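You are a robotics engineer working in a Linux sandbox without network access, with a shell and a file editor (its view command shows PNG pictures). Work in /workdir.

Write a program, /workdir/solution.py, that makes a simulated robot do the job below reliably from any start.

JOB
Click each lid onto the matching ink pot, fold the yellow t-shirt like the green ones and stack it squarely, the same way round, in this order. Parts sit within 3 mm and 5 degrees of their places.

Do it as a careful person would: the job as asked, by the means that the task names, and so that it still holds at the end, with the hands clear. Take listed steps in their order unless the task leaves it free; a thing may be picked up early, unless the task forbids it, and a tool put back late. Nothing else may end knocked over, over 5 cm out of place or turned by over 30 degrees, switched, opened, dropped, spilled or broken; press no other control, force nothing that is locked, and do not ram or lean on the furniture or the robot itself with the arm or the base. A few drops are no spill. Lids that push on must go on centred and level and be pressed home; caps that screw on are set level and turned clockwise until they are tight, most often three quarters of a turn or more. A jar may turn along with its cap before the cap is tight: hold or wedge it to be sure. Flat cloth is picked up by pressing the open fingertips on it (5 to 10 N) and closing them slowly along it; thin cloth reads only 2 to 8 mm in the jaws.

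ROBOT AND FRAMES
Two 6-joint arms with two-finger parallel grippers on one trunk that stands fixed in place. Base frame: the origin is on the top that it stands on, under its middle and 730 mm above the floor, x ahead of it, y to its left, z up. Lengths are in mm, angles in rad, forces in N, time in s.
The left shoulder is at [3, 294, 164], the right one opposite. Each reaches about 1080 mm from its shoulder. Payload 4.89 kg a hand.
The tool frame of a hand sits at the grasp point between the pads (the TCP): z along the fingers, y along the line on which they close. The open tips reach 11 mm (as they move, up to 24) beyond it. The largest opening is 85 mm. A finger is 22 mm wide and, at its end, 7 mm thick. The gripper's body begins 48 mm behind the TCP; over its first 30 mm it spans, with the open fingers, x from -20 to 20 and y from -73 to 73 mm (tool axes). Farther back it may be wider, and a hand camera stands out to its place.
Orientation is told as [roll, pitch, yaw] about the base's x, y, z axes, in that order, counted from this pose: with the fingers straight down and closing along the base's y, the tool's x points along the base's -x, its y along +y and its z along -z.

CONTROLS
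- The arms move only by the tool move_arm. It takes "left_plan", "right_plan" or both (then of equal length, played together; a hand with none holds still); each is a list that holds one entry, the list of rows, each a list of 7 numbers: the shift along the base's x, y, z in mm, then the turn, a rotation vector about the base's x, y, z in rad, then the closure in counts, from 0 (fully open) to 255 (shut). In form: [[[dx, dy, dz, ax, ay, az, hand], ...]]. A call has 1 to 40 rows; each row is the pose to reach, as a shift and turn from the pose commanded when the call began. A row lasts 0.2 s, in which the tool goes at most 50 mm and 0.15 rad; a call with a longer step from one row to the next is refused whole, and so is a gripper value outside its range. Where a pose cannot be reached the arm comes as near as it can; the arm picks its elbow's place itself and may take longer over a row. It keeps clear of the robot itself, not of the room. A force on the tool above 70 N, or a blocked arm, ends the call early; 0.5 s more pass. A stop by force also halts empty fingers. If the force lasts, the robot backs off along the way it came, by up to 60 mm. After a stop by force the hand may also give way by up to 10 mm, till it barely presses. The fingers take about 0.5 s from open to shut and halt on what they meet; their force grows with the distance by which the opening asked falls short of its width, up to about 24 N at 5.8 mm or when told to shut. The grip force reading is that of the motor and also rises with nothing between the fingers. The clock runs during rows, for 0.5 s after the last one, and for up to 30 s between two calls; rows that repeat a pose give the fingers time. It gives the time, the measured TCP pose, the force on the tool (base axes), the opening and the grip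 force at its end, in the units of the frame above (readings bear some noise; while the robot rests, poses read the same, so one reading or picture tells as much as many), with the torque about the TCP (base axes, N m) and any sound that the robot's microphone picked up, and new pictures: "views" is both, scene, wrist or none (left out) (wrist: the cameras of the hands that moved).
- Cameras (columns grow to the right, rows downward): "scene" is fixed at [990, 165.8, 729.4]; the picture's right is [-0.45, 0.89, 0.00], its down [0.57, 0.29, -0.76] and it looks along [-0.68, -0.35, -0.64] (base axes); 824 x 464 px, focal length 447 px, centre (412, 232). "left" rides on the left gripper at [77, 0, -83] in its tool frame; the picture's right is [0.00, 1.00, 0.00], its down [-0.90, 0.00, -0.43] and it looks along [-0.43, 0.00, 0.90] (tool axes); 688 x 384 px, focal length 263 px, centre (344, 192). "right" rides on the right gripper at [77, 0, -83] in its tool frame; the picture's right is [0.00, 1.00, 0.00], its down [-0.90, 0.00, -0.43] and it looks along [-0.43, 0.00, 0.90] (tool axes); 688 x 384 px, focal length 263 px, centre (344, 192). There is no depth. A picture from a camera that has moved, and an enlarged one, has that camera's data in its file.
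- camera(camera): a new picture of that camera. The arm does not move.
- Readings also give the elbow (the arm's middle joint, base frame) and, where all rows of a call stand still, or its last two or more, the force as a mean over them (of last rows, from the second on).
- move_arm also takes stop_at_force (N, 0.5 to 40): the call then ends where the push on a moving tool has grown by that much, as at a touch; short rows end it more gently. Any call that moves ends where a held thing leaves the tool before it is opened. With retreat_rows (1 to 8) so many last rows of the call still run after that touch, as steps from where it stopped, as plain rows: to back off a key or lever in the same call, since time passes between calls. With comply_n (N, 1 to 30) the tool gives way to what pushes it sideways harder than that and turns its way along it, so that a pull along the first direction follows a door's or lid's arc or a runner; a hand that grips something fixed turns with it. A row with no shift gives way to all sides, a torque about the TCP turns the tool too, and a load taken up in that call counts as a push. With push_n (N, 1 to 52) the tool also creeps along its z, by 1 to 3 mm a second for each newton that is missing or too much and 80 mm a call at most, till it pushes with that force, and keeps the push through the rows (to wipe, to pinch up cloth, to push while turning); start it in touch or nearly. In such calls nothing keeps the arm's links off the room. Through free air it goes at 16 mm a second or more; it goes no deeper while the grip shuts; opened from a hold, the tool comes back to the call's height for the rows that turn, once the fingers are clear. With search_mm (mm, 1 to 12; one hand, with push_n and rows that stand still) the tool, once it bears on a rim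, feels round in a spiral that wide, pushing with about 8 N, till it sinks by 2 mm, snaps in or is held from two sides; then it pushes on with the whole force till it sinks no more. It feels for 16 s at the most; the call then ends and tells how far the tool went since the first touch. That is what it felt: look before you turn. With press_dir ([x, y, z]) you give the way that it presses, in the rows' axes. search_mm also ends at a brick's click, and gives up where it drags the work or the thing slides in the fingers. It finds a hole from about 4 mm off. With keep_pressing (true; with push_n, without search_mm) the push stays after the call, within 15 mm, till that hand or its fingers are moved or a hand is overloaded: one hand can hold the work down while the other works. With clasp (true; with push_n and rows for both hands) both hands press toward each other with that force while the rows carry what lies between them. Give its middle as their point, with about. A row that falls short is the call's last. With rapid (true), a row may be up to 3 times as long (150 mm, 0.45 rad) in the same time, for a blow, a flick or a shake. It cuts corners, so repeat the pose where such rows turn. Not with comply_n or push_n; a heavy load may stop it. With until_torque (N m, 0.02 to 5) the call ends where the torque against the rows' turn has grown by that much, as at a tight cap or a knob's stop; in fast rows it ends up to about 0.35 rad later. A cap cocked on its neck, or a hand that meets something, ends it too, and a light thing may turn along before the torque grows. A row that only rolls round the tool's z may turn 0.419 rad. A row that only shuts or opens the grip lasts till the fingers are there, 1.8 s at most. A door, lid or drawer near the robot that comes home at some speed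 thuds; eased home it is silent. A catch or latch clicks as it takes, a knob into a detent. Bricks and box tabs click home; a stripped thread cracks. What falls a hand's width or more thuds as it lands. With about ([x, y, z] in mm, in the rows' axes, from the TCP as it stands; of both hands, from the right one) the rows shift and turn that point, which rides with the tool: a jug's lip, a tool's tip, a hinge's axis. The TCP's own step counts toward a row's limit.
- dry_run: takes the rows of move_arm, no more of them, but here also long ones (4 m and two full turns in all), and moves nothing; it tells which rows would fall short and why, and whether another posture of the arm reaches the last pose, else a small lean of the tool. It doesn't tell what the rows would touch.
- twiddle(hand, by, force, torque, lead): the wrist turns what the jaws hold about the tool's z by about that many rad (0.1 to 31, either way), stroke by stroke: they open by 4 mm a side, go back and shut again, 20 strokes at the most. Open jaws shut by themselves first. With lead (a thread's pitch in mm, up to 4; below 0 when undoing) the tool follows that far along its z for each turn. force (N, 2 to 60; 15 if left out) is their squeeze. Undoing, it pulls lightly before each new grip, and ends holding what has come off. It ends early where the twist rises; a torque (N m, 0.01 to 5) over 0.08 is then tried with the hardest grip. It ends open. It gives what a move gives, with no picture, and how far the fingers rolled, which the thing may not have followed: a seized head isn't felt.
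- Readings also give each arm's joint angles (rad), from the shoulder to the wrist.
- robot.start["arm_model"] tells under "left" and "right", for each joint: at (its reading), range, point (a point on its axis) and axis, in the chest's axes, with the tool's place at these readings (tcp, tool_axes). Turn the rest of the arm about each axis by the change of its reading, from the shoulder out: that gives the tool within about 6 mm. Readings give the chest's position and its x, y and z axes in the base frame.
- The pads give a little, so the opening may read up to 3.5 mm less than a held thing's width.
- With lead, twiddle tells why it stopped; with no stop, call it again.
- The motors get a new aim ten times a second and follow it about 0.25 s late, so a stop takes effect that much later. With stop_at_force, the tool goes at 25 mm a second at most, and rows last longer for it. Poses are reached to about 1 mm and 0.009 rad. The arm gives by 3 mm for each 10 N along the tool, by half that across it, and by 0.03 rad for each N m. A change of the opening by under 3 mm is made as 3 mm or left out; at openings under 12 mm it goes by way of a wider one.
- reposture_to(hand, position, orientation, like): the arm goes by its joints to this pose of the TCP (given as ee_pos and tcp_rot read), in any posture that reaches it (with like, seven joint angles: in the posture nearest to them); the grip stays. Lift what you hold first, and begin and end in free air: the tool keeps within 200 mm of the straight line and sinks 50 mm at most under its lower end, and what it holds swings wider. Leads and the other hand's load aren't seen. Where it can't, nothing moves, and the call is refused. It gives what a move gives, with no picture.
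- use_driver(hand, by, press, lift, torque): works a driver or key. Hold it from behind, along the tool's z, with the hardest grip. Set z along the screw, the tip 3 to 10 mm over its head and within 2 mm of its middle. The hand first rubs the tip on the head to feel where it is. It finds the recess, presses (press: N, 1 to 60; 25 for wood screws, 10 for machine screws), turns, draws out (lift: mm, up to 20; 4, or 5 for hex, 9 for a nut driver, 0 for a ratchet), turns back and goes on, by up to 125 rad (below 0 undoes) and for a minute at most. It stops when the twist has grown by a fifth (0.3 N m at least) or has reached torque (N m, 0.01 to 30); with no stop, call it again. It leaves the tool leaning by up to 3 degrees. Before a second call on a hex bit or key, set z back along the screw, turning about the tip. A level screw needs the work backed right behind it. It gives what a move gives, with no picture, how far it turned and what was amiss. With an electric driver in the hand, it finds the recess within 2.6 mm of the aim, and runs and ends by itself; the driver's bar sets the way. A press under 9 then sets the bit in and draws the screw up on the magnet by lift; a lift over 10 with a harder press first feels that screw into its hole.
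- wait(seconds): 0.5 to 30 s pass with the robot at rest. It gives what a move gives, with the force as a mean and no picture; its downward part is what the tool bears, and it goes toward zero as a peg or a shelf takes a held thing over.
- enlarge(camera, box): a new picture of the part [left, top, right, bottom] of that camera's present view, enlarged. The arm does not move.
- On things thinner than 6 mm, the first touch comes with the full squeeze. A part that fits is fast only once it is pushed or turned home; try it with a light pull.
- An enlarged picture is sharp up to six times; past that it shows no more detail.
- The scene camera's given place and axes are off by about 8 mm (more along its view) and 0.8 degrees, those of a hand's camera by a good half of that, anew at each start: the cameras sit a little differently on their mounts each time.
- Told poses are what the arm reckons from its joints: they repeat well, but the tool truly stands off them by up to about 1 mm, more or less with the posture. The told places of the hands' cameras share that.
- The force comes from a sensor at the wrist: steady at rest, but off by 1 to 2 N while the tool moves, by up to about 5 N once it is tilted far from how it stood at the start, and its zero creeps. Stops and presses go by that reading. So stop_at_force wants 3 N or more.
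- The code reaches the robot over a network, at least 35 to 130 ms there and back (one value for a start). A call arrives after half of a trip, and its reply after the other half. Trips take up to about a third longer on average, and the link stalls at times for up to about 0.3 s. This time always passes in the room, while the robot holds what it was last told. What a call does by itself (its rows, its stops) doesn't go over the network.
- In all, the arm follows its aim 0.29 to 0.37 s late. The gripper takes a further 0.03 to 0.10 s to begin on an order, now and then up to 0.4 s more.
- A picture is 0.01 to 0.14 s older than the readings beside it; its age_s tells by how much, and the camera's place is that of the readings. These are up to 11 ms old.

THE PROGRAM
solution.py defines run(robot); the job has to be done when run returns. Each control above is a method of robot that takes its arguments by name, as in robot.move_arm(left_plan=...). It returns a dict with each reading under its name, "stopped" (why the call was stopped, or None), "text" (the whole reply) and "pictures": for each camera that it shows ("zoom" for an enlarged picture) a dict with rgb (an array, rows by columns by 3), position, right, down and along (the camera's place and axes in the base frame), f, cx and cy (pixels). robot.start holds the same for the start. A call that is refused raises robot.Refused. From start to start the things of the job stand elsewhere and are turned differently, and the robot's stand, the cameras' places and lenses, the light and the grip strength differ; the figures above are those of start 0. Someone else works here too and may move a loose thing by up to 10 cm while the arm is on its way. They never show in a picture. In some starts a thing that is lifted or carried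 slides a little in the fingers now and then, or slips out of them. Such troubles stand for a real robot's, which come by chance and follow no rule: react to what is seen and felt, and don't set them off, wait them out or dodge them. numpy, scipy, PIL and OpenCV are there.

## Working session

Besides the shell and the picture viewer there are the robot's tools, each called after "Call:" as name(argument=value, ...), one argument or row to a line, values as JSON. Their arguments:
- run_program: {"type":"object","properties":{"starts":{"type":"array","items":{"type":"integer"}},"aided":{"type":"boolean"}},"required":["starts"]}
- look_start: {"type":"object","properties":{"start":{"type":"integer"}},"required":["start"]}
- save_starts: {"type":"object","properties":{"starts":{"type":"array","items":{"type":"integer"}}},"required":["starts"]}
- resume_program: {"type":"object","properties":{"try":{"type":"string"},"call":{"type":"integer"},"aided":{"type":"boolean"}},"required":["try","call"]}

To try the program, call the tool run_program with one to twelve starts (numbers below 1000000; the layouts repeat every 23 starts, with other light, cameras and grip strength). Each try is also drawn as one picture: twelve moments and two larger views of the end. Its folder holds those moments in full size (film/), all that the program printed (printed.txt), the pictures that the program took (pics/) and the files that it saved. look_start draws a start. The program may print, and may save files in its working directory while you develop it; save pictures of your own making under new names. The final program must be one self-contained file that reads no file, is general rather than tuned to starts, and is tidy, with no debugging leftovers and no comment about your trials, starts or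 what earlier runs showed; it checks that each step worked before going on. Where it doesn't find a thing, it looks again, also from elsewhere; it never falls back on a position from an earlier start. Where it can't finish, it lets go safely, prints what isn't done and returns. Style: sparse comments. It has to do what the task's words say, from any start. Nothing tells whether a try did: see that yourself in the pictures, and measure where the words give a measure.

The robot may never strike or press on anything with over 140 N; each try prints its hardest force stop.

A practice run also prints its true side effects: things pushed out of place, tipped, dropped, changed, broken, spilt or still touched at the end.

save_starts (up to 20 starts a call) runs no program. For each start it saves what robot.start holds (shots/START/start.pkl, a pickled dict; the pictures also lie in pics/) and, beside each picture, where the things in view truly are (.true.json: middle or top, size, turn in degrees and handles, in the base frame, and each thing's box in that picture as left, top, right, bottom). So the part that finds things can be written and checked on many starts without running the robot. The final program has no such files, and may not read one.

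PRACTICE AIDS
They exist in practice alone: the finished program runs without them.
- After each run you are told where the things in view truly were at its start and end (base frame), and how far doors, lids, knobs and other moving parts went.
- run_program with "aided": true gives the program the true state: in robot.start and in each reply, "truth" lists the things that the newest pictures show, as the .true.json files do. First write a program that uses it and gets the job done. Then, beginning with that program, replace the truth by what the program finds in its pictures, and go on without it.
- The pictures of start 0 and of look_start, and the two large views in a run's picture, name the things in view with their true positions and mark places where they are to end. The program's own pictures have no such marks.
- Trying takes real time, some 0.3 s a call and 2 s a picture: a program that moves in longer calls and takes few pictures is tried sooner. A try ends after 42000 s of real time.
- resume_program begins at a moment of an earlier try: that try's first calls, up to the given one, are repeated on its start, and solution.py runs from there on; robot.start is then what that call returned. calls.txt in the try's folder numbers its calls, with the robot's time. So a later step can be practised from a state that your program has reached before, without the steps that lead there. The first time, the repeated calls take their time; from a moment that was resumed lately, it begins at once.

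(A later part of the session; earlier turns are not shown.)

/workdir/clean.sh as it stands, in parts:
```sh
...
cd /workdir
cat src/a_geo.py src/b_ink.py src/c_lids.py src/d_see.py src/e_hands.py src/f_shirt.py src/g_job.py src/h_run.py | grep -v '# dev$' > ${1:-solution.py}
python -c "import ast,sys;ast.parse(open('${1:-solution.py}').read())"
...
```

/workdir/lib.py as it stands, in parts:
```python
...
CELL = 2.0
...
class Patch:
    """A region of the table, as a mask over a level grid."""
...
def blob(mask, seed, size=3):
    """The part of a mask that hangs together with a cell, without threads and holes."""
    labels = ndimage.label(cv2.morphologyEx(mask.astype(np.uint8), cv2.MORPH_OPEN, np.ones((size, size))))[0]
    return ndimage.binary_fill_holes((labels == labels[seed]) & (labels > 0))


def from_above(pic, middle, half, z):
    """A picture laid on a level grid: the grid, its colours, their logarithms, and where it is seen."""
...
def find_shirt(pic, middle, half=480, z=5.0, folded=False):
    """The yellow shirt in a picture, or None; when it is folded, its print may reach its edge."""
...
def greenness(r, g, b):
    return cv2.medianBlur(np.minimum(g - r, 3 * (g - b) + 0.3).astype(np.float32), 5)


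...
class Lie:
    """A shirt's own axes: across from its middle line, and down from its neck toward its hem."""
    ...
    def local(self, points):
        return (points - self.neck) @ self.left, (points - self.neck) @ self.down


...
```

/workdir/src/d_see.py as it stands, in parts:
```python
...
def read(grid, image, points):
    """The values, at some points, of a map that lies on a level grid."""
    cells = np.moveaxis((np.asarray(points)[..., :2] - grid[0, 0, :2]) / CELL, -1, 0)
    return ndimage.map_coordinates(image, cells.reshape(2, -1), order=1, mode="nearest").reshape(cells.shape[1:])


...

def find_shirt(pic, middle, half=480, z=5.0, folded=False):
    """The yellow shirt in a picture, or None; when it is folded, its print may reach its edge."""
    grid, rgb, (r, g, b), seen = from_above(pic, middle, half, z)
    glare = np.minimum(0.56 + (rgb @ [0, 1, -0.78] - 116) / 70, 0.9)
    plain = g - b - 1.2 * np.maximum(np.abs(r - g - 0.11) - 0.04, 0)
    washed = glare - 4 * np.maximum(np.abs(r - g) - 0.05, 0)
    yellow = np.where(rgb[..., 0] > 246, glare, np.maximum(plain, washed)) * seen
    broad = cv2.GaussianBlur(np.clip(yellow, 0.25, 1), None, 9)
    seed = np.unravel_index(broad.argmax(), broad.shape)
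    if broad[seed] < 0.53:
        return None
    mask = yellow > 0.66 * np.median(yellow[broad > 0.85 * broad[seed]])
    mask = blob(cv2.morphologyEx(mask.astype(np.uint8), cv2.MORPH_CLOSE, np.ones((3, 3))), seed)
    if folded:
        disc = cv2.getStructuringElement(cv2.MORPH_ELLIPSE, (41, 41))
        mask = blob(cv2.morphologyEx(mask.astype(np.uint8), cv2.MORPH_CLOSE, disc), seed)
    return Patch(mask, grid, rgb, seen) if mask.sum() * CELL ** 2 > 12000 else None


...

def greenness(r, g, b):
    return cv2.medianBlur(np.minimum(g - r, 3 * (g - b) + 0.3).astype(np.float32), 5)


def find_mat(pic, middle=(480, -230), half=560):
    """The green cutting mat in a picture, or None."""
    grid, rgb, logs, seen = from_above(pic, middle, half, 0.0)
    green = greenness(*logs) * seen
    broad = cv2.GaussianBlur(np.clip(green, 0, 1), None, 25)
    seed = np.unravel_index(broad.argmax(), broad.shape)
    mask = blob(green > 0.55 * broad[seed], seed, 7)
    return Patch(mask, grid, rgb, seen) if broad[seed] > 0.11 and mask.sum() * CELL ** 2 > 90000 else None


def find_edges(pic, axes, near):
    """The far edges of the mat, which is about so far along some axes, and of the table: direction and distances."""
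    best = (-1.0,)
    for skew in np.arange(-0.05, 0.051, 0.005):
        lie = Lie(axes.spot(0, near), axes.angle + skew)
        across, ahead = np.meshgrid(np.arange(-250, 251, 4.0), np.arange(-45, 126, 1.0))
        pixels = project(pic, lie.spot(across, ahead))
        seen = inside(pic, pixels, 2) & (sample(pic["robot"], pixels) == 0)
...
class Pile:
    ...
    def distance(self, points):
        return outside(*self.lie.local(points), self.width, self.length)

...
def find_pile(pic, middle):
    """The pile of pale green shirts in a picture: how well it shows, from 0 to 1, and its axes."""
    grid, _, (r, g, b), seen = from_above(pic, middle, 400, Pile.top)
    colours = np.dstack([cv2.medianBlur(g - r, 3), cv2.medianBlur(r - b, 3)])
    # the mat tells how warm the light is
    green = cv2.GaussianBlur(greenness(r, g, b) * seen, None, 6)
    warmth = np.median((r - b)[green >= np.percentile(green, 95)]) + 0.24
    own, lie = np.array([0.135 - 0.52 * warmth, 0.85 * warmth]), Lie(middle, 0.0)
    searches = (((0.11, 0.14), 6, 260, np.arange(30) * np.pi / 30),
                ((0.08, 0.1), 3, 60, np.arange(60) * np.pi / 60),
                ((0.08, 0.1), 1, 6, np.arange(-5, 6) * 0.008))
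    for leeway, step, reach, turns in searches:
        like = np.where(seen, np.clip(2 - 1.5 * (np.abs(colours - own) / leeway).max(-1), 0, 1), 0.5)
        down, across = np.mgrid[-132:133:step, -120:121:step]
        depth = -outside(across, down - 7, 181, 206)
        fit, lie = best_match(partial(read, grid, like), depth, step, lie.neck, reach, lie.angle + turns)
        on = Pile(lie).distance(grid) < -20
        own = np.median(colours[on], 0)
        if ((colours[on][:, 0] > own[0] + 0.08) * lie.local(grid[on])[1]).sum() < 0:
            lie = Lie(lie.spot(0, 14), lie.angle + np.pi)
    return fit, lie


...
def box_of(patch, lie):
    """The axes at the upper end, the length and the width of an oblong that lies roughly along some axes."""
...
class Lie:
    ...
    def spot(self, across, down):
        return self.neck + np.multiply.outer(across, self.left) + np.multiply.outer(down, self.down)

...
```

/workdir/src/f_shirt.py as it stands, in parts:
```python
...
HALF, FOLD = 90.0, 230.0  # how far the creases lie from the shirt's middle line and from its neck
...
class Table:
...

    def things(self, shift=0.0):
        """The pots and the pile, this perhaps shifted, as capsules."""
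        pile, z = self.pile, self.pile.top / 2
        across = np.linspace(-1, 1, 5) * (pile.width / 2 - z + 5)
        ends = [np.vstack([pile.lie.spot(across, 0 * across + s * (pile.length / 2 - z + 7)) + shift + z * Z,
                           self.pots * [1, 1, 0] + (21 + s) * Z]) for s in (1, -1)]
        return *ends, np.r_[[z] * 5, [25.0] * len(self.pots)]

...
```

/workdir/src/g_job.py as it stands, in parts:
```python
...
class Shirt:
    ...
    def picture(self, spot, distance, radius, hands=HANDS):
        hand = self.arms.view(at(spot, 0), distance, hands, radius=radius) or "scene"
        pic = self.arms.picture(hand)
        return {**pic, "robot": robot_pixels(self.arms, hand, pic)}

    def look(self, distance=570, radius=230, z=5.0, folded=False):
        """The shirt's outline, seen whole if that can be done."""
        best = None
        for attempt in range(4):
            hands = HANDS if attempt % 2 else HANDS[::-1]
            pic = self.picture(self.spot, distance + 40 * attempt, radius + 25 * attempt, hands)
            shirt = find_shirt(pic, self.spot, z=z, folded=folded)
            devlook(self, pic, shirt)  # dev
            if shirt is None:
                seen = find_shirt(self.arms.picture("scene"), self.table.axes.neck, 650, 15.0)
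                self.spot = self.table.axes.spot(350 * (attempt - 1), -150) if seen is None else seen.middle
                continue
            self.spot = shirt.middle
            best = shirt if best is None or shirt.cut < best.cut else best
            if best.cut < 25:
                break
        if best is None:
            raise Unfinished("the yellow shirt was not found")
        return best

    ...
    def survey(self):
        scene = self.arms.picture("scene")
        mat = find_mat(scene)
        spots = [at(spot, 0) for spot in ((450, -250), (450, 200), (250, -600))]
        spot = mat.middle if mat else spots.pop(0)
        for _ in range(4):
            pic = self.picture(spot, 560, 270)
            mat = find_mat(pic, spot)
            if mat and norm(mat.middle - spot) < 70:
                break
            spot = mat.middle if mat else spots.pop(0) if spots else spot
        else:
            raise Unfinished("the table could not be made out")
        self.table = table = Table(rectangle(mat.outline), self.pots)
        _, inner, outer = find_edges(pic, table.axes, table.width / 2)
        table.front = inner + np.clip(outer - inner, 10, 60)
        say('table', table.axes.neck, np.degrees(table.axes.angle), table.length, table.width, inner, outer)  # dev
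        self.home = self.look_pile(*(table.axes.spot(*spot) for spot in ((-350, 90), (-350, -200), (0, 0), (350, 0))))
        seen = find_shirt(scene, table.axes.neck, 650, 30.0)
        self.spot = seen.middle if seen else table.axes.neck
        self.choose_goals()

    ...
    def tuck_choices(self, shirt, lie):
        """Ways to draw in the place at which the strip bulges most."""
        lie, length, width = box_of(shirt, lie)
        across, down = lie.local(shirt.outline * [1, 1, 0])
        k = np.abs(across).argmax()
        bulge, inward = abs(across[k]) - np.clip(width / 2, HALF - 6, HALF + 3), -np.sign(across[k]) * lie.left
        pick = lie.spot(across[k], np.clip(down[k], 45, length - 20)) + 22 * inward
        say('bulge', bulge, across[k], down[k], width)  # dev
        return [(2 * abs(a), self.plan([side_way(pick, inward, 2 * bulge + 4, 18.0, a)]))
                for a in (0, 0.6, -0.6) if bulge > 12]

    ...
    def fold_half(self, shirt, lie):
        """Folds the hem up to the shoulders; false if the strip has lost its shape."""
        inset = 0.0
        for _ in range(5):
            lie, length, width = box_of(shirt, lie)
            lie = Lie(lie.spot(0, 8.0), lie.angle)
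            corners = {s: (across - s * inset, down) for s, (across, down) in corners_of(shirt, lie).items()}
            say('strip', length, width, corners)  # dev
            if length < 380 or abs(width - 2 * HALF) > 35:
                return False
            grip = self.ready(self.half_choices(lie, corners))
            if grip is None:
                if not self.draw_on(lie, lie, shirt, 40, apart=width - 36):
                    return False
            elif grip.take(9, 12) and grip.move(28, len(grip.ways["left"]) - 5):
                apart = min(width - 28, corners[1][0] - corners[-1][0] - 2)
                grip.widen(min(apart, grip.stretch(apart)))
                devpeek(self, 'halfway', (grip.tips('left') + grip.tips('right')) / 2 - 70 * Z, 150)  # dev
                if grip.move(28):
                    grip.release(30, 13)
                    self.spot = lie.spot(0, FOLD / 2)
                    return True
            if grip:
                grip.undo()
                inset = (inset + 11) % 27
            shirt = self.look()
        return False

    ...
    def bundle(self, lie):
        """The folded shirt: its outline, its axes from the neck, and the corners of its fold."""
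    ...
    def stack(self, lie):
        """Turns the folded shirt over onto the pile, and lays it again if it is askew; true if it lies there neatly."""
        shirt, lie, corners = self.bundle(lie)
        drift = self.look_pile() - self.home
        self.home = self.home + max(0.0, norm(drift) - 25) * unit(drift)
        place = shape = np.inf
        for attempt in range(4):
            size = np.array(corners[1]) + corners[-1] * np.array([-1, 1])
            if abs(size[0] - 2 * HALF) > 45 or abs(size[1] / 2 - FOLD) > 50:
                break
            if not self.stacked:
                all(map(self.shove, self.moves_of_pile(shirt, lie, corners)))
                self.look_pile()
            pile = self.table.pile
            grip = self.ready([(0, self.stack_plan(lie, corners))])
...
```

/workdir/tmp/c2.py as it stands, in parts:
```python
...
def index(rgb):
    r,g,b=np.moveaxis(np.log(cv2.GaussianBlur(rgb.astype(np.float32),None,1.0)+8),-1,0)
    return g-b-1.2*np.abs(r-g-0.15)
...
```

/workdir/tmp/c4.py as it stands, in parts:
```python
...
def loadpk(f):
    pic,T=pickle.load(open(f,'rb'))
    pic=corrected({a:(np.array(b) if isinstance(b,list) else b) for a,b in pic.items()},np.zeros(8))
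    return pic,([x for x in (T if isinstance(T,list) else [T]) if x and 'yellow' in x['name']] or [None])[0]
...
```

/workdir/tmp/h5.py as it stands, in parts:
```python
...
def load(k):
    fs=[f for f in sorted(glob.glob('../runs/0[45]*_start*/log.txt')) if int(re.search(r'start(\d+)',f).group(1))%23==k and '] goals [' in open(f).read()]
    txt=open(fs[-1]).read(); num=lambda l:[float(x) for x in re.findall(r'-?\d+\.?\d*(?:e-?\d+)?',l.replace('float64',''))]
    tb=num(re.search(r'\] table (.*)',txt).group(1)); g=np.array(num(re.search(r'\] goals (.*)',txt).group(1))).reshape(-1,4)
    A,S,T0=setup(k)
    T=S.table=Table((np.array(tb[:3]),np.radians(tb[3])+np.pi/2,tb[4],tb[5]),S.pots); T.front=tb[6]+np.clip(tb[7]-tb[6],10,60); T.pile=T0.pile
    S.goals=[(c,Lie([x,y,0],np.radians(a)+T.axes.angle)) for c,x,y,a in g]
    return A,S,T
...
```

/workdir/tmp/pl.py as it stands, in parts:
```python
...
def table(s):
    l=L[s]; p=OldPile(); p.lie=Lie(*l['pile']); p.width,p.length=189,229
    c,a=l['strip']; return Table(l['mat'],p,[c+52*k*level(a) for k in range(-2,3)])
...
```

```bash
cd /workdir/tmp && grep -h ' table ' ../runs/05[6-8]_start*/log.txt | head -24; cat > v18.py <<'E'
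from c4 import *
import sys,re,types
def table_of(d):
    try: l=[x for x in open(d+'/log.txt') if '] table [' in x][0]
    except Exception: return None
    v=[float(x) for x in re.findall(r'-?\d+\.?\d*',l.split('table')[1])]
    if len(v)!=8: return None
    return types.SimpleNamespace(axes=Lie(v[:3],np.radians(v[3])),length=v[4],width=v[5],front=v[6]+np.clip(v[7]-v[6],10,60))
def cast(pic,w,g):
    x = pic['rgb'].astype(float)
    y = np.clip(x * np.exp([w / 2, g, -w / 2]), 0, 255)
    k = np.clip((x - 235) / 20, 0, 1)
    return {**pic, 'rgb': np.maximum(y, y * (1 - k) + k * x).astype(np.uint8)}
def warmth_of(r,g,b,seen):
    green = cv2.GaussianBlur(greenness(r, g, b) * seen, None, 6)
    return np.median((r - b)[green >= np.percentile(green, 95)]) + 0.24
if __name__=='__main__':
    for d in sorted(glob.glob('../runs/0[4-5]*_start*')):
        T=table_of(d)
        if not T: continue
        w=[];c=[]
        for f in sorted(glob.glob(d+'/v_*.pkl'))[::3]:
            pic,t=loadpk(f)
            if not t: continue
            grid,rgb,logs,seen=from_above(pic,t['centre'],480,5)
            w.append(warmth_of(*logs,seen)); 
            c.append(((rgb[...,0]>246)&(rgb@[0,1,-.78]>100)&seen).sum()*4//1000)
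        if w: print(d[8:],'%.2f %.2f %.2f'%(min(w),np.median(w),max(w)),max(c),end=' | ')
E
timeout 500 python v18.py
```

```text
[127] table [ 375.  -259.6    0. ] 0.0 535.9998779296875 441.99993896484375 222.99996948242188 252.99996948242188
[302] table [ 473.9 -265.5    0. ] 0.3430843949318008 554.8642578125 444.84228515625 224.421142578125 254.421142578125
[108] table [ 524.5 -259.2    0. ] 0.0 539.9998779296875 443.99993896484375 224.99996948242188 255.99996948242188
[315] table [ 377.5 -269.3    0. ] 0.0 556.0 444.0 224.0 257.0
[111] table [ 576.2 -266.8    0. ] 0.0 556.0 444.0 223.0 254.0
[346] table [ 452.5 -135.     0. ] 44.82150650024414 558.2283325195312 447.3739318847656 223.6869659423828 255.6869659423828
[117] table [ 574.8 -265.2    0. ] 0.6295986175537098 552.4281616210938 440.1492614746094 221.0746307373047 249.0746307373047
[291] table [ 525.2 -262.9    0. ] 0.0 554.0 446.0 225.0 254.0
[100] table [ 575.1 -265.9    0. ] 0.0 553.9998779296875 443.99993896484375 223.99996948242188 254.99996948242188
[481] table [ 472.4 -252.5    0. ] 0.0 527.9998779296875 441.99993896484375 221.99996948242188 253.99996948242188
[389] table [ 574.8 -264.1    0. ] 0.507029056549068 556.0136108398438 445.9825134277344 224.9912567138672 255.9912567138672
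[122] table [ 575.1 -264.3    0. ] 0.0 553.9998779296875 443.99993896484375 222.99996948242188 252.99996948242188
[415] table [ 574.5 -263.8    0. ] 0.0 545.9998779296875 437.9999694824219 222.99998474121094 249.99998474121094
[917] table [ 375.4 -264.4    0. ] 0.0 558.0 448.0 224.0 254.0
[414] table [ 473.9 -265.     0. ] 0.2781326770782498 550.6731567382812 438.8200988769531 223.41004943847656 255.41004943847656
[440] table [ 474. -265.    0.] 0.0 546.0 440.0 222.0 254.0
[362] table [ 375.3 -264.8    0. ] 0.0 553.9998779296875 445.9999694824219 223.99998474121094 256.99998474121094
[558] table [ 375.6 -262.4    0. ] 0.0 546.0 438.0 222.0 255.0
[381] table [ 523.3 -264.1    0. ] -0.46205902099609686 546.2080078125 438.6631164550781 221.33155822753906 253.33155822753906
[423] table [ 573.4 -265.6    0. ] 0.0 555.9998779296875 445.99993896484375 223.99996948242188 255.99996948242188
[479] table [ 471.6 -263.8    0. ] 0.0 553.9998779296875 441.9999084472656 225.9999542236328 255.9999542236328
[517] table [ 528.  -248.8    0. ] 0.6740368604660052 522.6697998046875 446.8632507324219 226.43162536621094 254.43162536621094
044_start139 0.03 0.09 0.11 16 | 044_start140 0.03 0.06 0.06 0 | 044_start143 -0.06 0.02 0.06 107 | 044_start144 -0.10 -0.04 -0.03 6 | 044_start148 0.05 0.14 0.22 10 | 044_start152 0.02 0.02 0.09 50 | 044_start153 -0.08 -0.06 0.03 0 | 044_start155 0.11 0.12 0.15 36 | 044_start156 -0.07 -0.02 0.01 0 | 044_start157 0.07 0.12 0.14 5 | 044_start159 -0.04 0.01 0.04 0 | 044_start160 -0.04 -0.01 0.01 10 | 045_start161 0.03 0.03 0.07 14 | 045_start164 0.01 0.03 0.04 0 | 045_start165 0.06 0.13 0.16 46 | 045_start168 0.01 0.06 0.08 34 | 045_start169 0.01 0.02 0.03 0 | 045_start170 0.07 0.10 0.11 57 | 045_start171 -0.02 0.04 0.07 0 | 045_start172 -0.09 0.01 0.07 136 | 045_start173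 0.04 0.09 0.09 133 | 045_start177 0.01 0.05 0.10 2 | 045_start181 0.07 0.08 0.24 35 | 045_start183 -0.03 0.02 0.08 0 | 051_start184 0.01 0.03 0.07 0 | 051_start185 -0.03 -0.01 0.02 18 | 051_start186 0.09 0.16 0.18 195 | 051_start187 -0.02 0.01 0.06 8 | 051_start188 0.04 0.06 0.06 0 | 051_start189 -0.03 0.02 0.04 167 | 051_start190 0.05 0.06 0.08 12 | 051_start191 0.04 0.05 0.11 20 | 052_start192 -0.04 -0.00 0.01 37 | 052_start193 -0.01 0.05 0.07 0 | 052_start194 -0.23 -0.11 0.07 6 | 052_start195 0.10 0.11 0.16 9 | 052_start196 0.04 0.09 0.12 108 | 052_start197 0.00 0.02 0.04 23 | 052_start198 -0.02 0.03 0.10 95 | 052_start199 -0.02 -0.00 0.05 40 | 052_start200 0.13 0.16 0.43 14 | 052_start201 0.02 0.05 0.08 47 | 052_start202 -0.14 -0.10 -0.05 27 | 052_start203 0.02 0.08 0.11 0 | 054_start216 -0.12 -0.09 -0.06 1 | 054_start217 -0.03 0.00 0.05 151 | 054_start218 -0.04 0.03 0.05 5 | 054_start219 -0.19 -0.13 -0.12 0 | 054_start220 0.10 0.10 0.11 42 | 054_start221 0.04 0.05 0.20 35 | 054_start222 -0.09 -0.03 0.01 8 | 054_start223 0.06 0.09 0.14 41 | 054_start224 -0.01 0.05 0.09 127 | 054_start225 0.00 0.03 0.08 195 | 054_start226 0.05 0.07 0.08 26 | 054_start227 -0.09 0.01 0.03 0 | 055_start230 0.00 0.02 0.03 0 | 055_start231 -0.01 -0.01 0.06 0 | 055_start232 -0.00 0.03 0.05 0 | 055_start233 0.01 0.02 0.04 0 | 055_start234 0.01 0.06 0.10 54 | 055_start235 -0.06 -0.04 -0.01 95 | 055_start236 -0.04 0.01 0.03 40 | 055_start237 -0.03 -0.02 0.02 0 | 055_start238 -0.07 -0.02 0.02 107 | 055_start240 0.05 0.09 0.10 28 | 055_start243 0.13 0.14 0.15 7 | 055_start251 0.12 0.17 0.17 44 | 056_start253 -0.18 -0.07 -0.02 65 | 056_start254 -0.11 -0.04 0.05 6 | 056_start255 -0.03 0.00 0.01 20 | 056_start256 -0.05 -0.02 0.03 1 | 056_start257 -0.12 -0.06 -0.06 61 | 056_start258 -0.13 -0.09 -0.01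 9 | 056_start259 0.03 0.08 0.15 79 | 056_start260 0.01 0.05 0.07 77 | 056_start261 -0.01 0.03 0.11 0 | 056_start272 -0.08 -0.06 -0.05 34 | 056_start274 0.08 0.13 0.15 280 | 056_start275 -0.00 0.07 0.09 52 | 058_start192 0.16 0.18 0.19 77 | 058_start194 -0.37 -0.28 -0.08 1 | 058_start195 0.28 0.30 0.35 31 | 058_start196 0.25 0.27 0.32 100 | 058_start217 0.14 0.18 0.25 165 | 058_start279 0.20 0.21 0.23 54 | 058_start283 0.30 0.31 0.33 247 | 058_start284 -0.15 -0.12 -0.08 63 | 058_start288 0.14 0.17 0.19 0 | 058_start289 0.18 0.21 0.22 1 | 
```

```bash
cd /workdir/tmp && cat > v19.py <<'E'
from v18 import *
def find2(pic, table, middle, half=480, z=5.0, folded=False, wb=0.0, floor=True):
    grid, rgb, (r, g, b), seen = from_above(pic, middle, half, z)
    eye = pic["position"]
    across, ahead = table.axes.local(eye + (grid - eye) * eye[2] / (eye[2] - z))
    top = (ahead < table.front) & (across > -table.length / 2 - 210) if floor else seen
    k = np.exp(wb*np.clip(warmth_of(r,g,b,seen)-0.03,-0.15,0.15)) if wb else 1
    glare = np.minimum(0.56 + (rgb @ [0, 1, -0.78*k] - 116) / 70, 0.9) * top
    plain = g - b - 1.2 * np.maximum(np.abs(r - g - 0.11) - 0.04, 0)
    washed = glare - 4 * np.maximum(np.abs(r - g) - 0.05, 0)
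    yellow = np.where((rgb[..., 0] > 246)&top, glare, np.maximum(plain, washed)) * seen
    broad = cv2.GaussianBlur(np.clip(yellow*top, 0.25, 1), None, 9)
    seed = np.unravel_index(broad.argmax(), broad.shape)
    if broad[seed] < 0.53:
        return None
    mask = yellow > 0.66 * np.median(yellow[broad > 0.85 * broad[seed]])
    mask = blob(cv2.morphologyEx(mask.astype(np.uint8), cv2.MORPH_CLOSE, np.ones((3, 3))), seed)
    if folded:
        disc = cv2.getStructuringElement(cv2.MORPH_ELLIPSE, (41, 41))
        mask = blob(cv2.morphologyEx(mask.astype(np.uint8), cv2.MORPH_CLOSE, disc), seed)
    P= Patch(mask, grid, rgb, seen) if mask.sum() * CELL ** 2 > 12000 else None
    if P: P.yellow=yellow
    return P
def diff(A,B): return 999 if B is None else int(np.abs(A.depths[A.mask^B.mask]).max(initial=0))
if __name__=='__main__':
    out=[]
    for d in sorted(glob.glob('../runs/0[4-5]*_start*'))[int(sys.argv[1])::2]:
        T=table_of(d)
        if not T or '/058' in d: continue
        for f in sorted(glob.glob(d+'/v_*.pkl')):
            pic,t=loadpk(f)
            if not t: continue
            fo=any(k in f for k in ('end','home','half')); z=57 if t['centre'][2]>40 and fo else 15 if fo else 5
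            grid,rgb,logs,seen=from_above(pic,t['centre'],480,z)
            if ((rgb[...,0]>246)&(rgb@[0,1,-.78]>90)&seen).sum()*4<15000: continue
            w0=warmth_of(*logs,seen)
            A=find_shirt(pic,t['centre'],z=z,folded=fo)
            if not A: continue
            row=[]
            for W in (None,0.19,-0.12):
                p=pic if W is None else cast(pic,(W-w0)/0.85,0)
                row.append([diff(A,find_shirt(p,t['centre'],z=z,folded=fo))]+[diff(A,find2(p,T,t['centre'],z=z,folded=fo,wb=wb)) for wb in (0,0.3,0.6)])
            out.append((f[8:-4],w0,row))
    pickle.dump(out,open('v19_%s.pkl'%sys.argv[1],'wb'))
E
export OMP_NUM_THREADS=1; time (timeout 560 python v19.py 0 & timeout 560 python v19.py 1; wait); cat > v20.py <<'E'
import pickle,numpy as np
o=sum((pickle.load(open('v19_%d.pkl'%k,'rb')) for k in (0,1)),[])
a=np.array([x[2] for x in o]); print(len(o)); print((a>16).sum(0)); print((a>60).sum(0))
for x in o:
    if max(x[2][0])>14: print(x[0],round(x[1],2),x[2])
E
python v20.py
```

```text
385
[[ 0  7  9 11]
 [32 29 15 12]
 [12 18 15 16]]
[[ 0  0  0  1]
 [18 11  3  1]
 [ 1  1  0  1]]
044_start139/v_05T 0.01 [[0, 19, 19, 19], [5, 18, 18, 18], [14, 20, 20, 20]]
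054_start217/v_21T -0.02 [[0, 28, 28, 28], [48, 48, 28, 28], [28, 28, 28, 28]]
054_start217/v_46T -0.02 [[0, 17, 17, 17], [15, 15, 15, 15], [6, 18, 18, 18]]
054_start217/v_51T -0.02 [[0, 17, 17, 17], [7, 17, 17, 17], [14, 17, 17, 17]]
054_start217/v_52T -0.02 [[0, 18, 18, 18], [6, 17, 17, 17], [7, 18, 18, 18]]
054_start217/v_57T -0.02 [[0, 16, 16, 16], [5, 16, 16, 16], [8, 16, 16, 16]]
054_start225/v_05T 0.01 [[0, 18, 18, 18], [104, 4, 4, 4], [8, 20, 18, 18]]
055_start234/v_08spread 0.1 [[0, 0, 32, 44], [138, 138, 83, 34], [58, 58, 55, 46]]
056_start255/v_05T -0.03 [[0, 18, 18, 18], [4, 4, 6, 6], [2, 20, 20, 20]]
056_start257/v_05T -0.11 [[0, 2, 2, 251], [328, 328, 325, 251], [2, 2, 2, 251]]
056_start257/v_06T -0.12 [[0, 7, 7, 24], [23, 23, 23, 22], [2, 7, 7, 28]]
056_start257/v_07T -0.12 [[0, 8, 50, 51], [53, 53, 53, 51], [2, 8, 50, 51]]
real	6m35.170s
user	10m58.935s
sys	0m18.229s
```

```bash
cd /workdir/tmp && cat > v21.py <<'E'
from v19 import *
ims=[]
for f in sys.argv[1:]:
    W=None
    if ':' in f: f,W=f.split(':'); W=float(W)
    f='../runs/'+f+'.pkl'; T=table_of(f.rsplit('/',1)[0])
    pic,t=loadpk(f)
    fo=any(k in f for k in ('end','home','half')); z=57 if t['centre'][2]>40 and fo else 15 if fo else 5
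    if W is not None:
        grid,rgb,logs,seen=from_above(pic,t['centre'],480,z); pic=cast(pic,(W-warmth_of(*logs,seen))/.85,0)
    A=find_shirt(pic,t['centre'],z=z,folded=fo); B=find2(pic,T,t['centre'],z=z,folded=fo,wb=.5)
    im=np.ascontiguousarray(B.rgb[...,::-1]).astype(np.uint8)
    for P,c in ((A,(0,0,255)),(B,(255,0,0))):
        cv2.drawContours(im,cv2.findContours(P.mask.astype(np.uint8),cv2.RETR_EXTERNAL,cv2.CHAIN_APPROX_NONE)[0],-1,c,1)
    y=cv2.applyColorMap((np.clip(B.yellow,0,1)*255).astype(np.uint8),cv2.COLORMAP_JET)
    im=np.hstack([im[55:-55,55:-55],y[55:-55,55:-55]])
    cv2.putText(im,f[8:-4],(3,14),0,.45,(0,0,0),1)
    ims.append(im)
while len(ims)%2: ims.append(0*ims[0])
cv2.imwrite('a.png',np.vstack([np.hstack(ims[i:i+2]) for i in range(0,len(ims),2)]))
E
python v21.py 055_start234/v_08spread 056_start257/v_06T 058_start217/v_16end 058_start217/v_22home 058_start217/v_20home 054_start217/v_21T; grep -v '^ready\|collar' ../runs/058_start217/log.txt | grep 'bundle\|shove\|look.*home\|truth' | cut -c1-150 | tail -32
```

```text
[3560] bundle 224.18159288809753 168.86438215734927 {1: (np.float64(85.25774702505166), np.float64(212.4024468636641)), -1: (np.float64(-82.6325149217
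[3603] shove right True [ -2.9 180.    0. ] [-0.7 -0.4  0.2] []
[4095] bundle nan 526.3442721940874 {1: (np.float64(264.49510254798383), np.float64(184.27796049404216)), -1: (np.float64(-245.74925202335925), np.flo
[4096] truth laid corners [[77.0, 120.0], [84.0, -106.0], [-87.0, -91.0], [-69.0, 111.0]] neck [  -1. -106.] top 81.0 [([474.0, -433.0], 0.0), ([475.0
[4168] shove right True [  -0.  -172.9   -0. ] [0.4 0.9 0.3] []
[4175] look 19 home t=626 0.0 {'top_z': 81.0, 'own_corners': [[421.0, -607.0, 48.0], [426.0, -545.0, 49.0], [456.0, -634.0, 62.0], [471.0, -551.0, 57.
[4175] bundle 239.69214498219475 176.36695024063704 {1: (np.float64(85.40947161460134), np.float64(231.72858304272896)), -1: (np.float64(-84.576604065
[4182] look 20 home t=633 None {'top_z': 81.0, 'own_corners': [[421.0, -607.0, 48.0], [426.0, -545.0, 49.0], [456.0, -634.0, 62.0], [471.0, -551.0, 57
[4188] look 21 home t=638 184.0 {'top_z': 81.0, 'own_corners': [[421.0, -607.0, 48.0], [426.0, -545.0, 49.0], [456.0, -634.0, 62.0], [471.0, -551.0, 5
[4193] look 22 home t=642 96.0 {'top_z': 81.0, 'own_corners': [[421.0, -607.0, 48.0], [426.0, -545.0, 49.0], [456.0, -634.0, 62.0], [471.0, -551.0, 57
[4196] look 23 home t=645 0.0 {'top_z': 81.0, 'own_corners': [[421.0, -607.0, 48.0], [426.0, -545.0, 49.0], [456.0, -634.0, 62.0], [471.0, -551.0, 57.
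[4196] bundle 239.69001759746232 176.68310001224015 {1: (np.float64(84.73452296191346), np.float64(231.83552726488068)), -1: (np.float64(-85.250752099
[4203] look 24 home t=652 None {'top_z': 81.0, 'own_corners': [[421.0, -607.0, 48.0], [426.0, -545.0, 49.0], [456.0, -634.0, 62.0], [471.0, -551.0, 57
[4209] look 25 home t=657 0.0 {'top_z': 81.0, 'own_corners': [[421.0, -607.0, 48.0], [426.0, -545.0, 49.0], [456.0, -634.0, 62.0], [471.0, -551.0, 57.
[4209] bundle 241.3756836673455 178.68913639342742 {1: (np.float64(84.79412266577734), np.float64(235.7400516544062)), -1: (np.float64(-85.09583187882
[4215] look 26 home t=662 None {'top_z': 81.0, 'own_corners': [[421.0, -607.0, 48.0], [426.0, -545.0, 49.0], [456.0, -634.0, 62.0], [471.0, -551.0, 57
[4223] look 27 home t=668 180.0 {'top_z': 81.0, 'own_corners': [[421.0, -607.0, 48.0], [426.0, -545.0, 49.0], [456.0, -634.0, 62.0], [471.0, -551.0, 5
[4228] look 28 home t=672 94.0 {'top_z': 81.0, 'own_corners': [[421.0, -607.0, 48.0], [426.0, -545.0, 49.0], [456.0, -634.0, 62.0], [471.0, -551.0, 57
[4232] look 29 home t=674 0.0 {'top_z': 81.0, 'own_corners': [[421.0, -607.0, 48.0], [426.0, -545.0, 49.0], [456.0, -634.0, 62.0], [471.0, -551.0, 57.
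[4232] bundle 238.262419036703 178.6778082820643 {1: (np.float64(85.13274161725292), np.float64(231.47810448723806)), -1: (np.float64(-84.785605005736
[4239] look 30 home t=681 None {'top_z': 81.0, 'own_corners': [[421.0, -607.0, 48.0], [426.0, -545.0, 49.0], [456.0, -634.0, 62.0], [471.0, -551.0, 57
[4247] look 31 home t=686 180.0 {'top_z': 81.0, 'own_corners': [[421.0, -607.0, 48.0], [426.0, -545.0, 49.0], [456.0, -634.0, 62.0], [471.0, -551.0, 5
[4252] look 32 home t=690 88.0 {'top_z': 81.0, 'own_corners': [[421.0, -607.0, 48.0], [426.0, -545.0, 49.0], [456.0, -634.0, 62.0], [471.0, -551.0, 57
[4256] look 33 home t=693 0.0 {'top_z': 81.0, 'own_corners': [[421.0, -607.0, 48.0], [426.0, -545.0, 49.0], [456.0, -634.0, 62.0], [471.0, -551.0, 57.
[4256] bundle 239.5716543979963 177.5984188445142 {1: (np.float64(85.09997890584962), np.float64(231.95788842719955)), -1: (np.float64(-84.86479978900
[4257] truth home corners [[77.0, 121.0], [85.0, -106.0], [-86.0, -92.0], [-70.0, 110.0]] neck [  -1.4 -106.2] top 81.0 [([477.0, -599.0], 3.0)]Traceback (most recent call last):
  File "/workdir/tmp/v21.py", line 12, in <module>
    im=np.ascontiguousarray(B.rgb[...,::-1]).astype(np.uint8)
                            ^^^^^
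AttributeError: 'NoneType' object has no attribute 'rgb'
```

View /workdir/tmp/a.png

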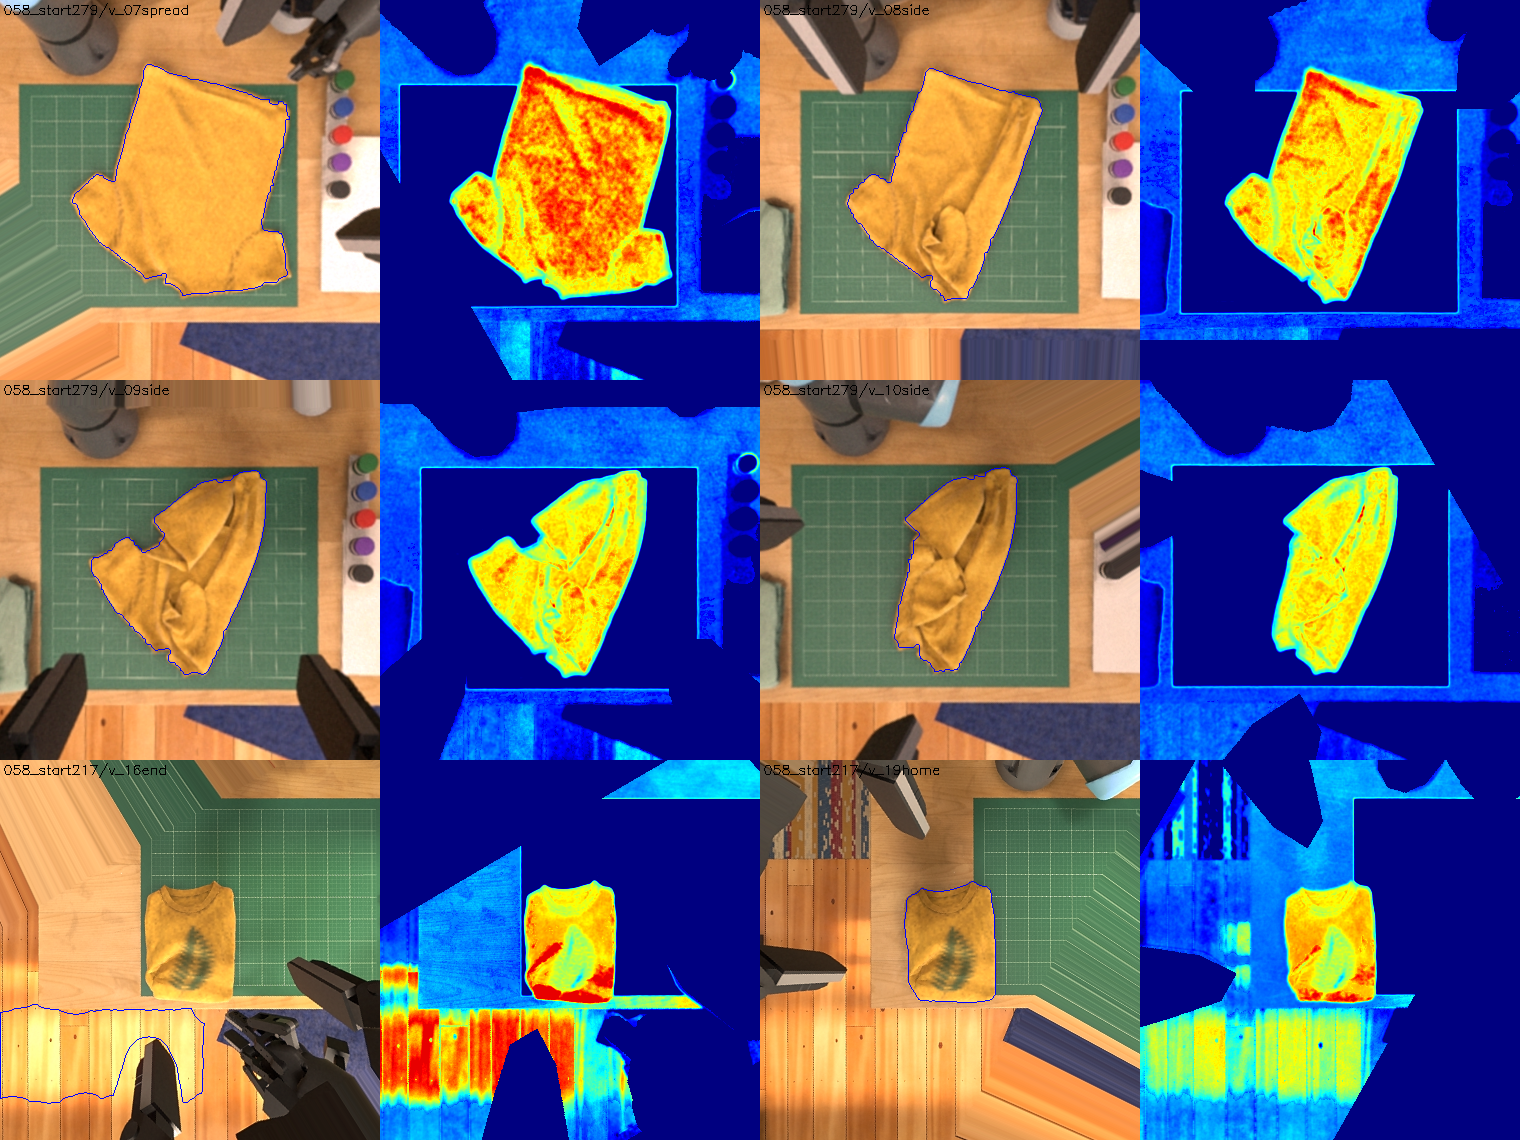

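```bash
cd /workdir/tmp && python v21.py 055_start234/v_08spread 056_start257/v_06T 058_start217/v_16end 058_start217/v_17end 058_start217/v_18end 054_start217/v_21T
```

```text
(no output)
```

View /workdir/tmp/a.png

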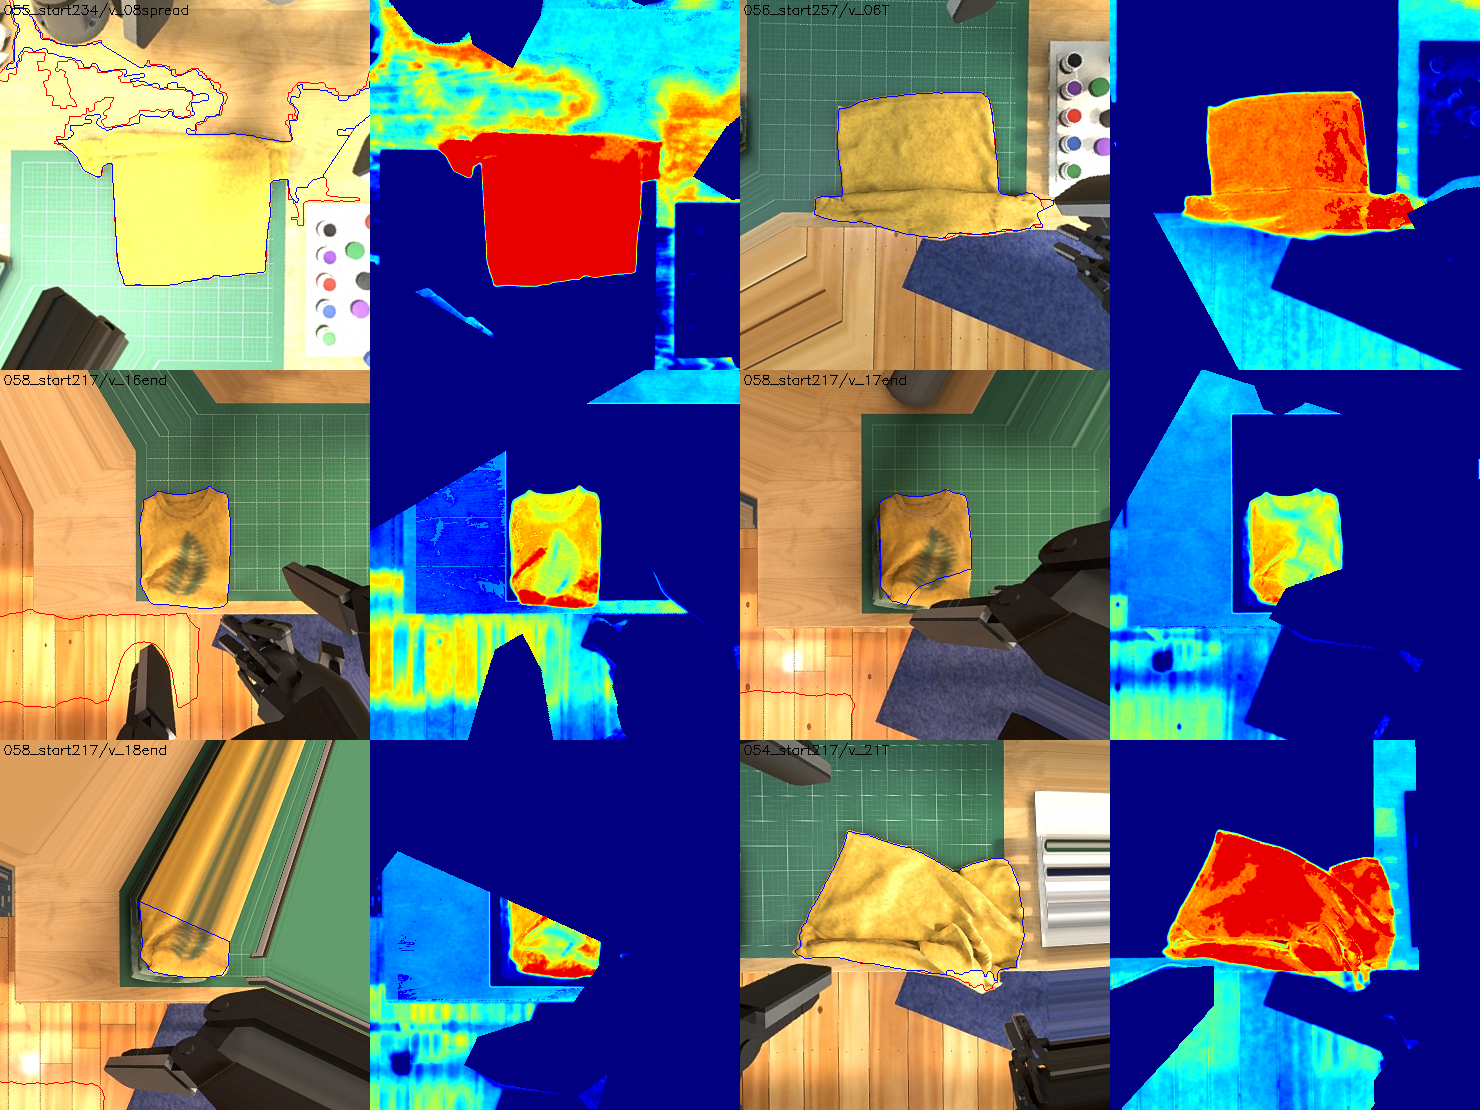

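```bash
cd /workdir && python - <<'E'
import re
p='src/d_see.py'; s=open(p).read()
old=s[s.index('def find_shirt('):s.index('    seed = np.unravel_index(broad.argmax(), broad.shape)\n    if broad[seed] < 0.53')]
new='''def greenness(r, g, b):
    return cv2.medianBlur(np.minimum(g - r, 3 * (g - b) + 0.3).astype(np.float32), 5)


def warmth_of(r, g, b, seen):
    """How warm the light is, by the colour of the mat."""
    green = cv2.GaussianBlur(greenness(r, g, b) * seen, None, 6)
    return np.median((r - b)[green >= np.percentile(green, 95)]) + 0.24


def find_shirt(pic, table, middle, half=480, z=5.0, folded=False):
    """The yellow shirt in a picture, or None; when it is folded, its print may reach its edge."""
    grid, rgb, (r, g, b), seen = from_above(pic, middle, half, z)
    eye, blue = pic["position"], np.clip(0.768 + 0.4 * warmth_of(r, g, b, seen), 0.78, 0.84)
    on_table = table.bears(eye + (grid - eye) * eye[2] / (eye[2] - z))
    glare = np.minimum(0.56 + (rgb @ [0, 1, -blue] - 116) / 70, 0.9) * on_table
    plain = g - b - 1.2 * np.maximum(np.abs(r - g - 0.11) - 0.04, 0)
    washed = glare - 4 * np.maximum(np.abs(r - g) - 0.05, 0)
    yellow = np.where((rgb[..., 0] > 246) & on_table, glare, np.maximum(plain, washed)) * seen
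    broad = cv2.GaussianBlur(np.clip(yellow * on_table, 0.25, 1), None, 9)
'''
s=s.replace('''def greenness(r, g, b):
    return cv2.medianBlur(np.minimum(g - r, 3 * (g - b) + 0.3).astype(np.float32), 5)


''','')
s=s.replace(old,new)
s=s.replace('''    # the mat tells how warm the light is
    green = cv2.GaussianBlur(greenness(r, g, b) * seen, None, 6)
    warmth = np.median((r - b)[green >= np.percentile(green, 95)]) + 0.24
''','''    warmth = warmth_of(r, g, b, seen)
''')
open(p,'w').write(s)
p='src/f_shirt.py'; s=open(p).read()
s=s.replace('''    def things(self, shift=0.0):''','''    def bears(self, points):
        across, ahead = self.axes.local(points)
        return (ahead < self.front) & (across > -self.length / 2 - 210)

    def things(self, shift=0.0):''')
open(p,'w').write(s)
p='src/g_job.py'; s=open(p).read()
s=s.replace('find_shirt(pic, self.spot, z=z','find_shirt(pic, self.table, self.spot, z=z')
s=s.replace('find_shirt(self.arms.picture("scene"), self.table.axes.neck','find_shirt(self.arms.picture("scene"), self.table, self.table.axes.neck')
s=s.replace('find_shirt(scene, table.axes.neck','find_shirt(scene, table, table.axes.neck')
s=s.replace('''            lie, length, width = box_of(shirt, lie)
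            lie = Lie(lie.spot(0, 8.0), lie.angle)
            corners = {s: (across - s * inset''','''            length = box_of(shirt, lie)[1]  # dev
            lie, _, width = box_of(shirt, lie)
            lie = Lie(lie.spot(0, 8.0), lie.angle)
            corners = {s: (across - s * inset''')
s=s.replace('if length < 380 or abs(width - 2 * HALF) > 35:','if min(corners[1][1], corners[-1][1]) < 370 or abs(width - 2 * HALF) > 35:')
s=s.replace('''            shirt, lie, corners = self.bundle(lie)
            if self.stacked:
                for _ in range(2):''','''            shirt, lie, corners = self.bundle(lie)
            if pile.distance(shirt.middle) > 60:
                self.stacked = None
            if self.stacked:
                for _ in range(2):''')
open(p,'w').write(s)
E
grep -n "find_shirt" src/[d-h]_*.py; grep -h "table \[" runs/05[0-6]*/log.txt | awk '{print $7}' | sort -n | uniq | awk 'NR%6==0' | tr '\n' ' '; cat tmp/un.py; cat tmp/ends_057.txt | head -3; ls tmp | tail -60 | tr '\n' ' '
```

```text
src/d_see.py:87:def find_shirt(pic, table, middle, half=480, z=5.0, folded=False):
src/g_job.py:55:            shirt = find_shirt(pic, self.table, self.spot, z=z, folded=folded)
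src/g_job.py:58:                seen = find_shirt(self.arms.picture("scene"), self.table, self.table.axes.neck, 650, 15.0)
src/g_job.py:109:        seen = find_shirt(scene, table, table.axes.neck, 650, 30.0)
# un.py RUN : end pictures of unaided tries, measured against ends_RUN.txt (start px py yaw hem0 xyz hem1 xyz)
import sys, glob, json, os
sys.path.insert(0, '..')
import lib
from lib import *
lib.say = lambda *a: None
def loadpic(f):
    j = json.load(open(f[:-4] + '.json'))
    return {**{k: np.array(v) if isinstance(v, list) else v for k, v in j.items()}, 'rgb': cv2.imread(f)[..., ::-1].copy(), 'bend': 0.0}
if __name__ == '__main__':
    run = sys.argv[1]; H = 370; ims = []
    T = {int(l.split()[0]): np.array(l.split()[1:], float) for l in open('ends_%s.txt' % run)}
    for s, t in T.items():
        f = sorted(glob.glob('../runs/%s_start%d/pics/*.png' % (run, s)))[-1]
        pic = loadpic(f); tp = Lie(t[:2], np.radians(t[2] - 90))
        P = find_shirt(pic, t[:2], z=57., folded=True)
        lie, L, W = box_of(P, tp); a, dn = tp.local(P.outline * [1, 1, 0]); c = collar_of(P, lie)
        hems = t[3:9].reshape(2, 3)
        print(s, os.path.basename(f), 'edges', np.round([-a.min() - 94.5, a.max() - 94.5, -dn.min() - 114.5, dn.max() - 114.5]).astype(int), 'box %.0f x %.0f' % (W, L), 'ang %+.1f' % np.degrees(wrap(lie.angle - tp.angle)),
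              'out %.0f/%.0f' % (np.abs(lie.local(P.outline)[0]).max() - W / 2, bulge_of(P, lie)[0]), 'collar', c is not None and round(lie.local(c)[0]), 'hems', np.round(tp.local(hems)[0]), hems[:, 2])
        v, u = np.mgrid[-160:160:H * 1j, -160:160:H * 1j]
        im = sample(pic['rgb'], project(pic, tp.spot(u, v) + 55 * Z))[..., ::-1].copy()
        k = H / 320; cv2.rectangle(im, (int(H / 2 - 94 * k), int(H / 2 - 114 * k)), (int(H / 2 + 94 * k), int(H / 2 + 114 * k)), (255, 0, 255), 1)
        cv2.putText(im, str(s), (3, 15), 0, .5, (255, 255, 255), 1); ims.append(im)
    ims += [0 * ims[0]] * (-len(ims) % 4)
    cv2.imwrite('a.png', np.vstack([np.hstack(ims[i:i + 4]) for i in range(0, len(ims), 4)]))
277 570 -613 85 466 -674 52 516 -527 49
278 616 -569 93 534 -635 51 562 -478 50
279 475 -627 93 370 -699 43 441 -524 57
pole.py pr.py pr2.py pv.py res.sh rewrap.py sc.py seq.py sf.py sig.py sm.py sq.py st.py t1.py t10.py t11.py t12.py t2.py t3.py t4.py t5.py t6.py t7.py t8.py t9.py tn.py top.py tp.py tz.py un.py v1.py v10.py v11.py v12.py v13.py v14.py v15.py v16.py v17.py v18.py v19.py v19_0.pkl v19_1.pkl v2.py v20.py v21.py v2_0.pkl v2_1.pkl v3.py v4.py v5.py v6.py v7.py v8.py v9.py y2.py yk.py yk0.pkl yk1.pkl zz.py 
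```

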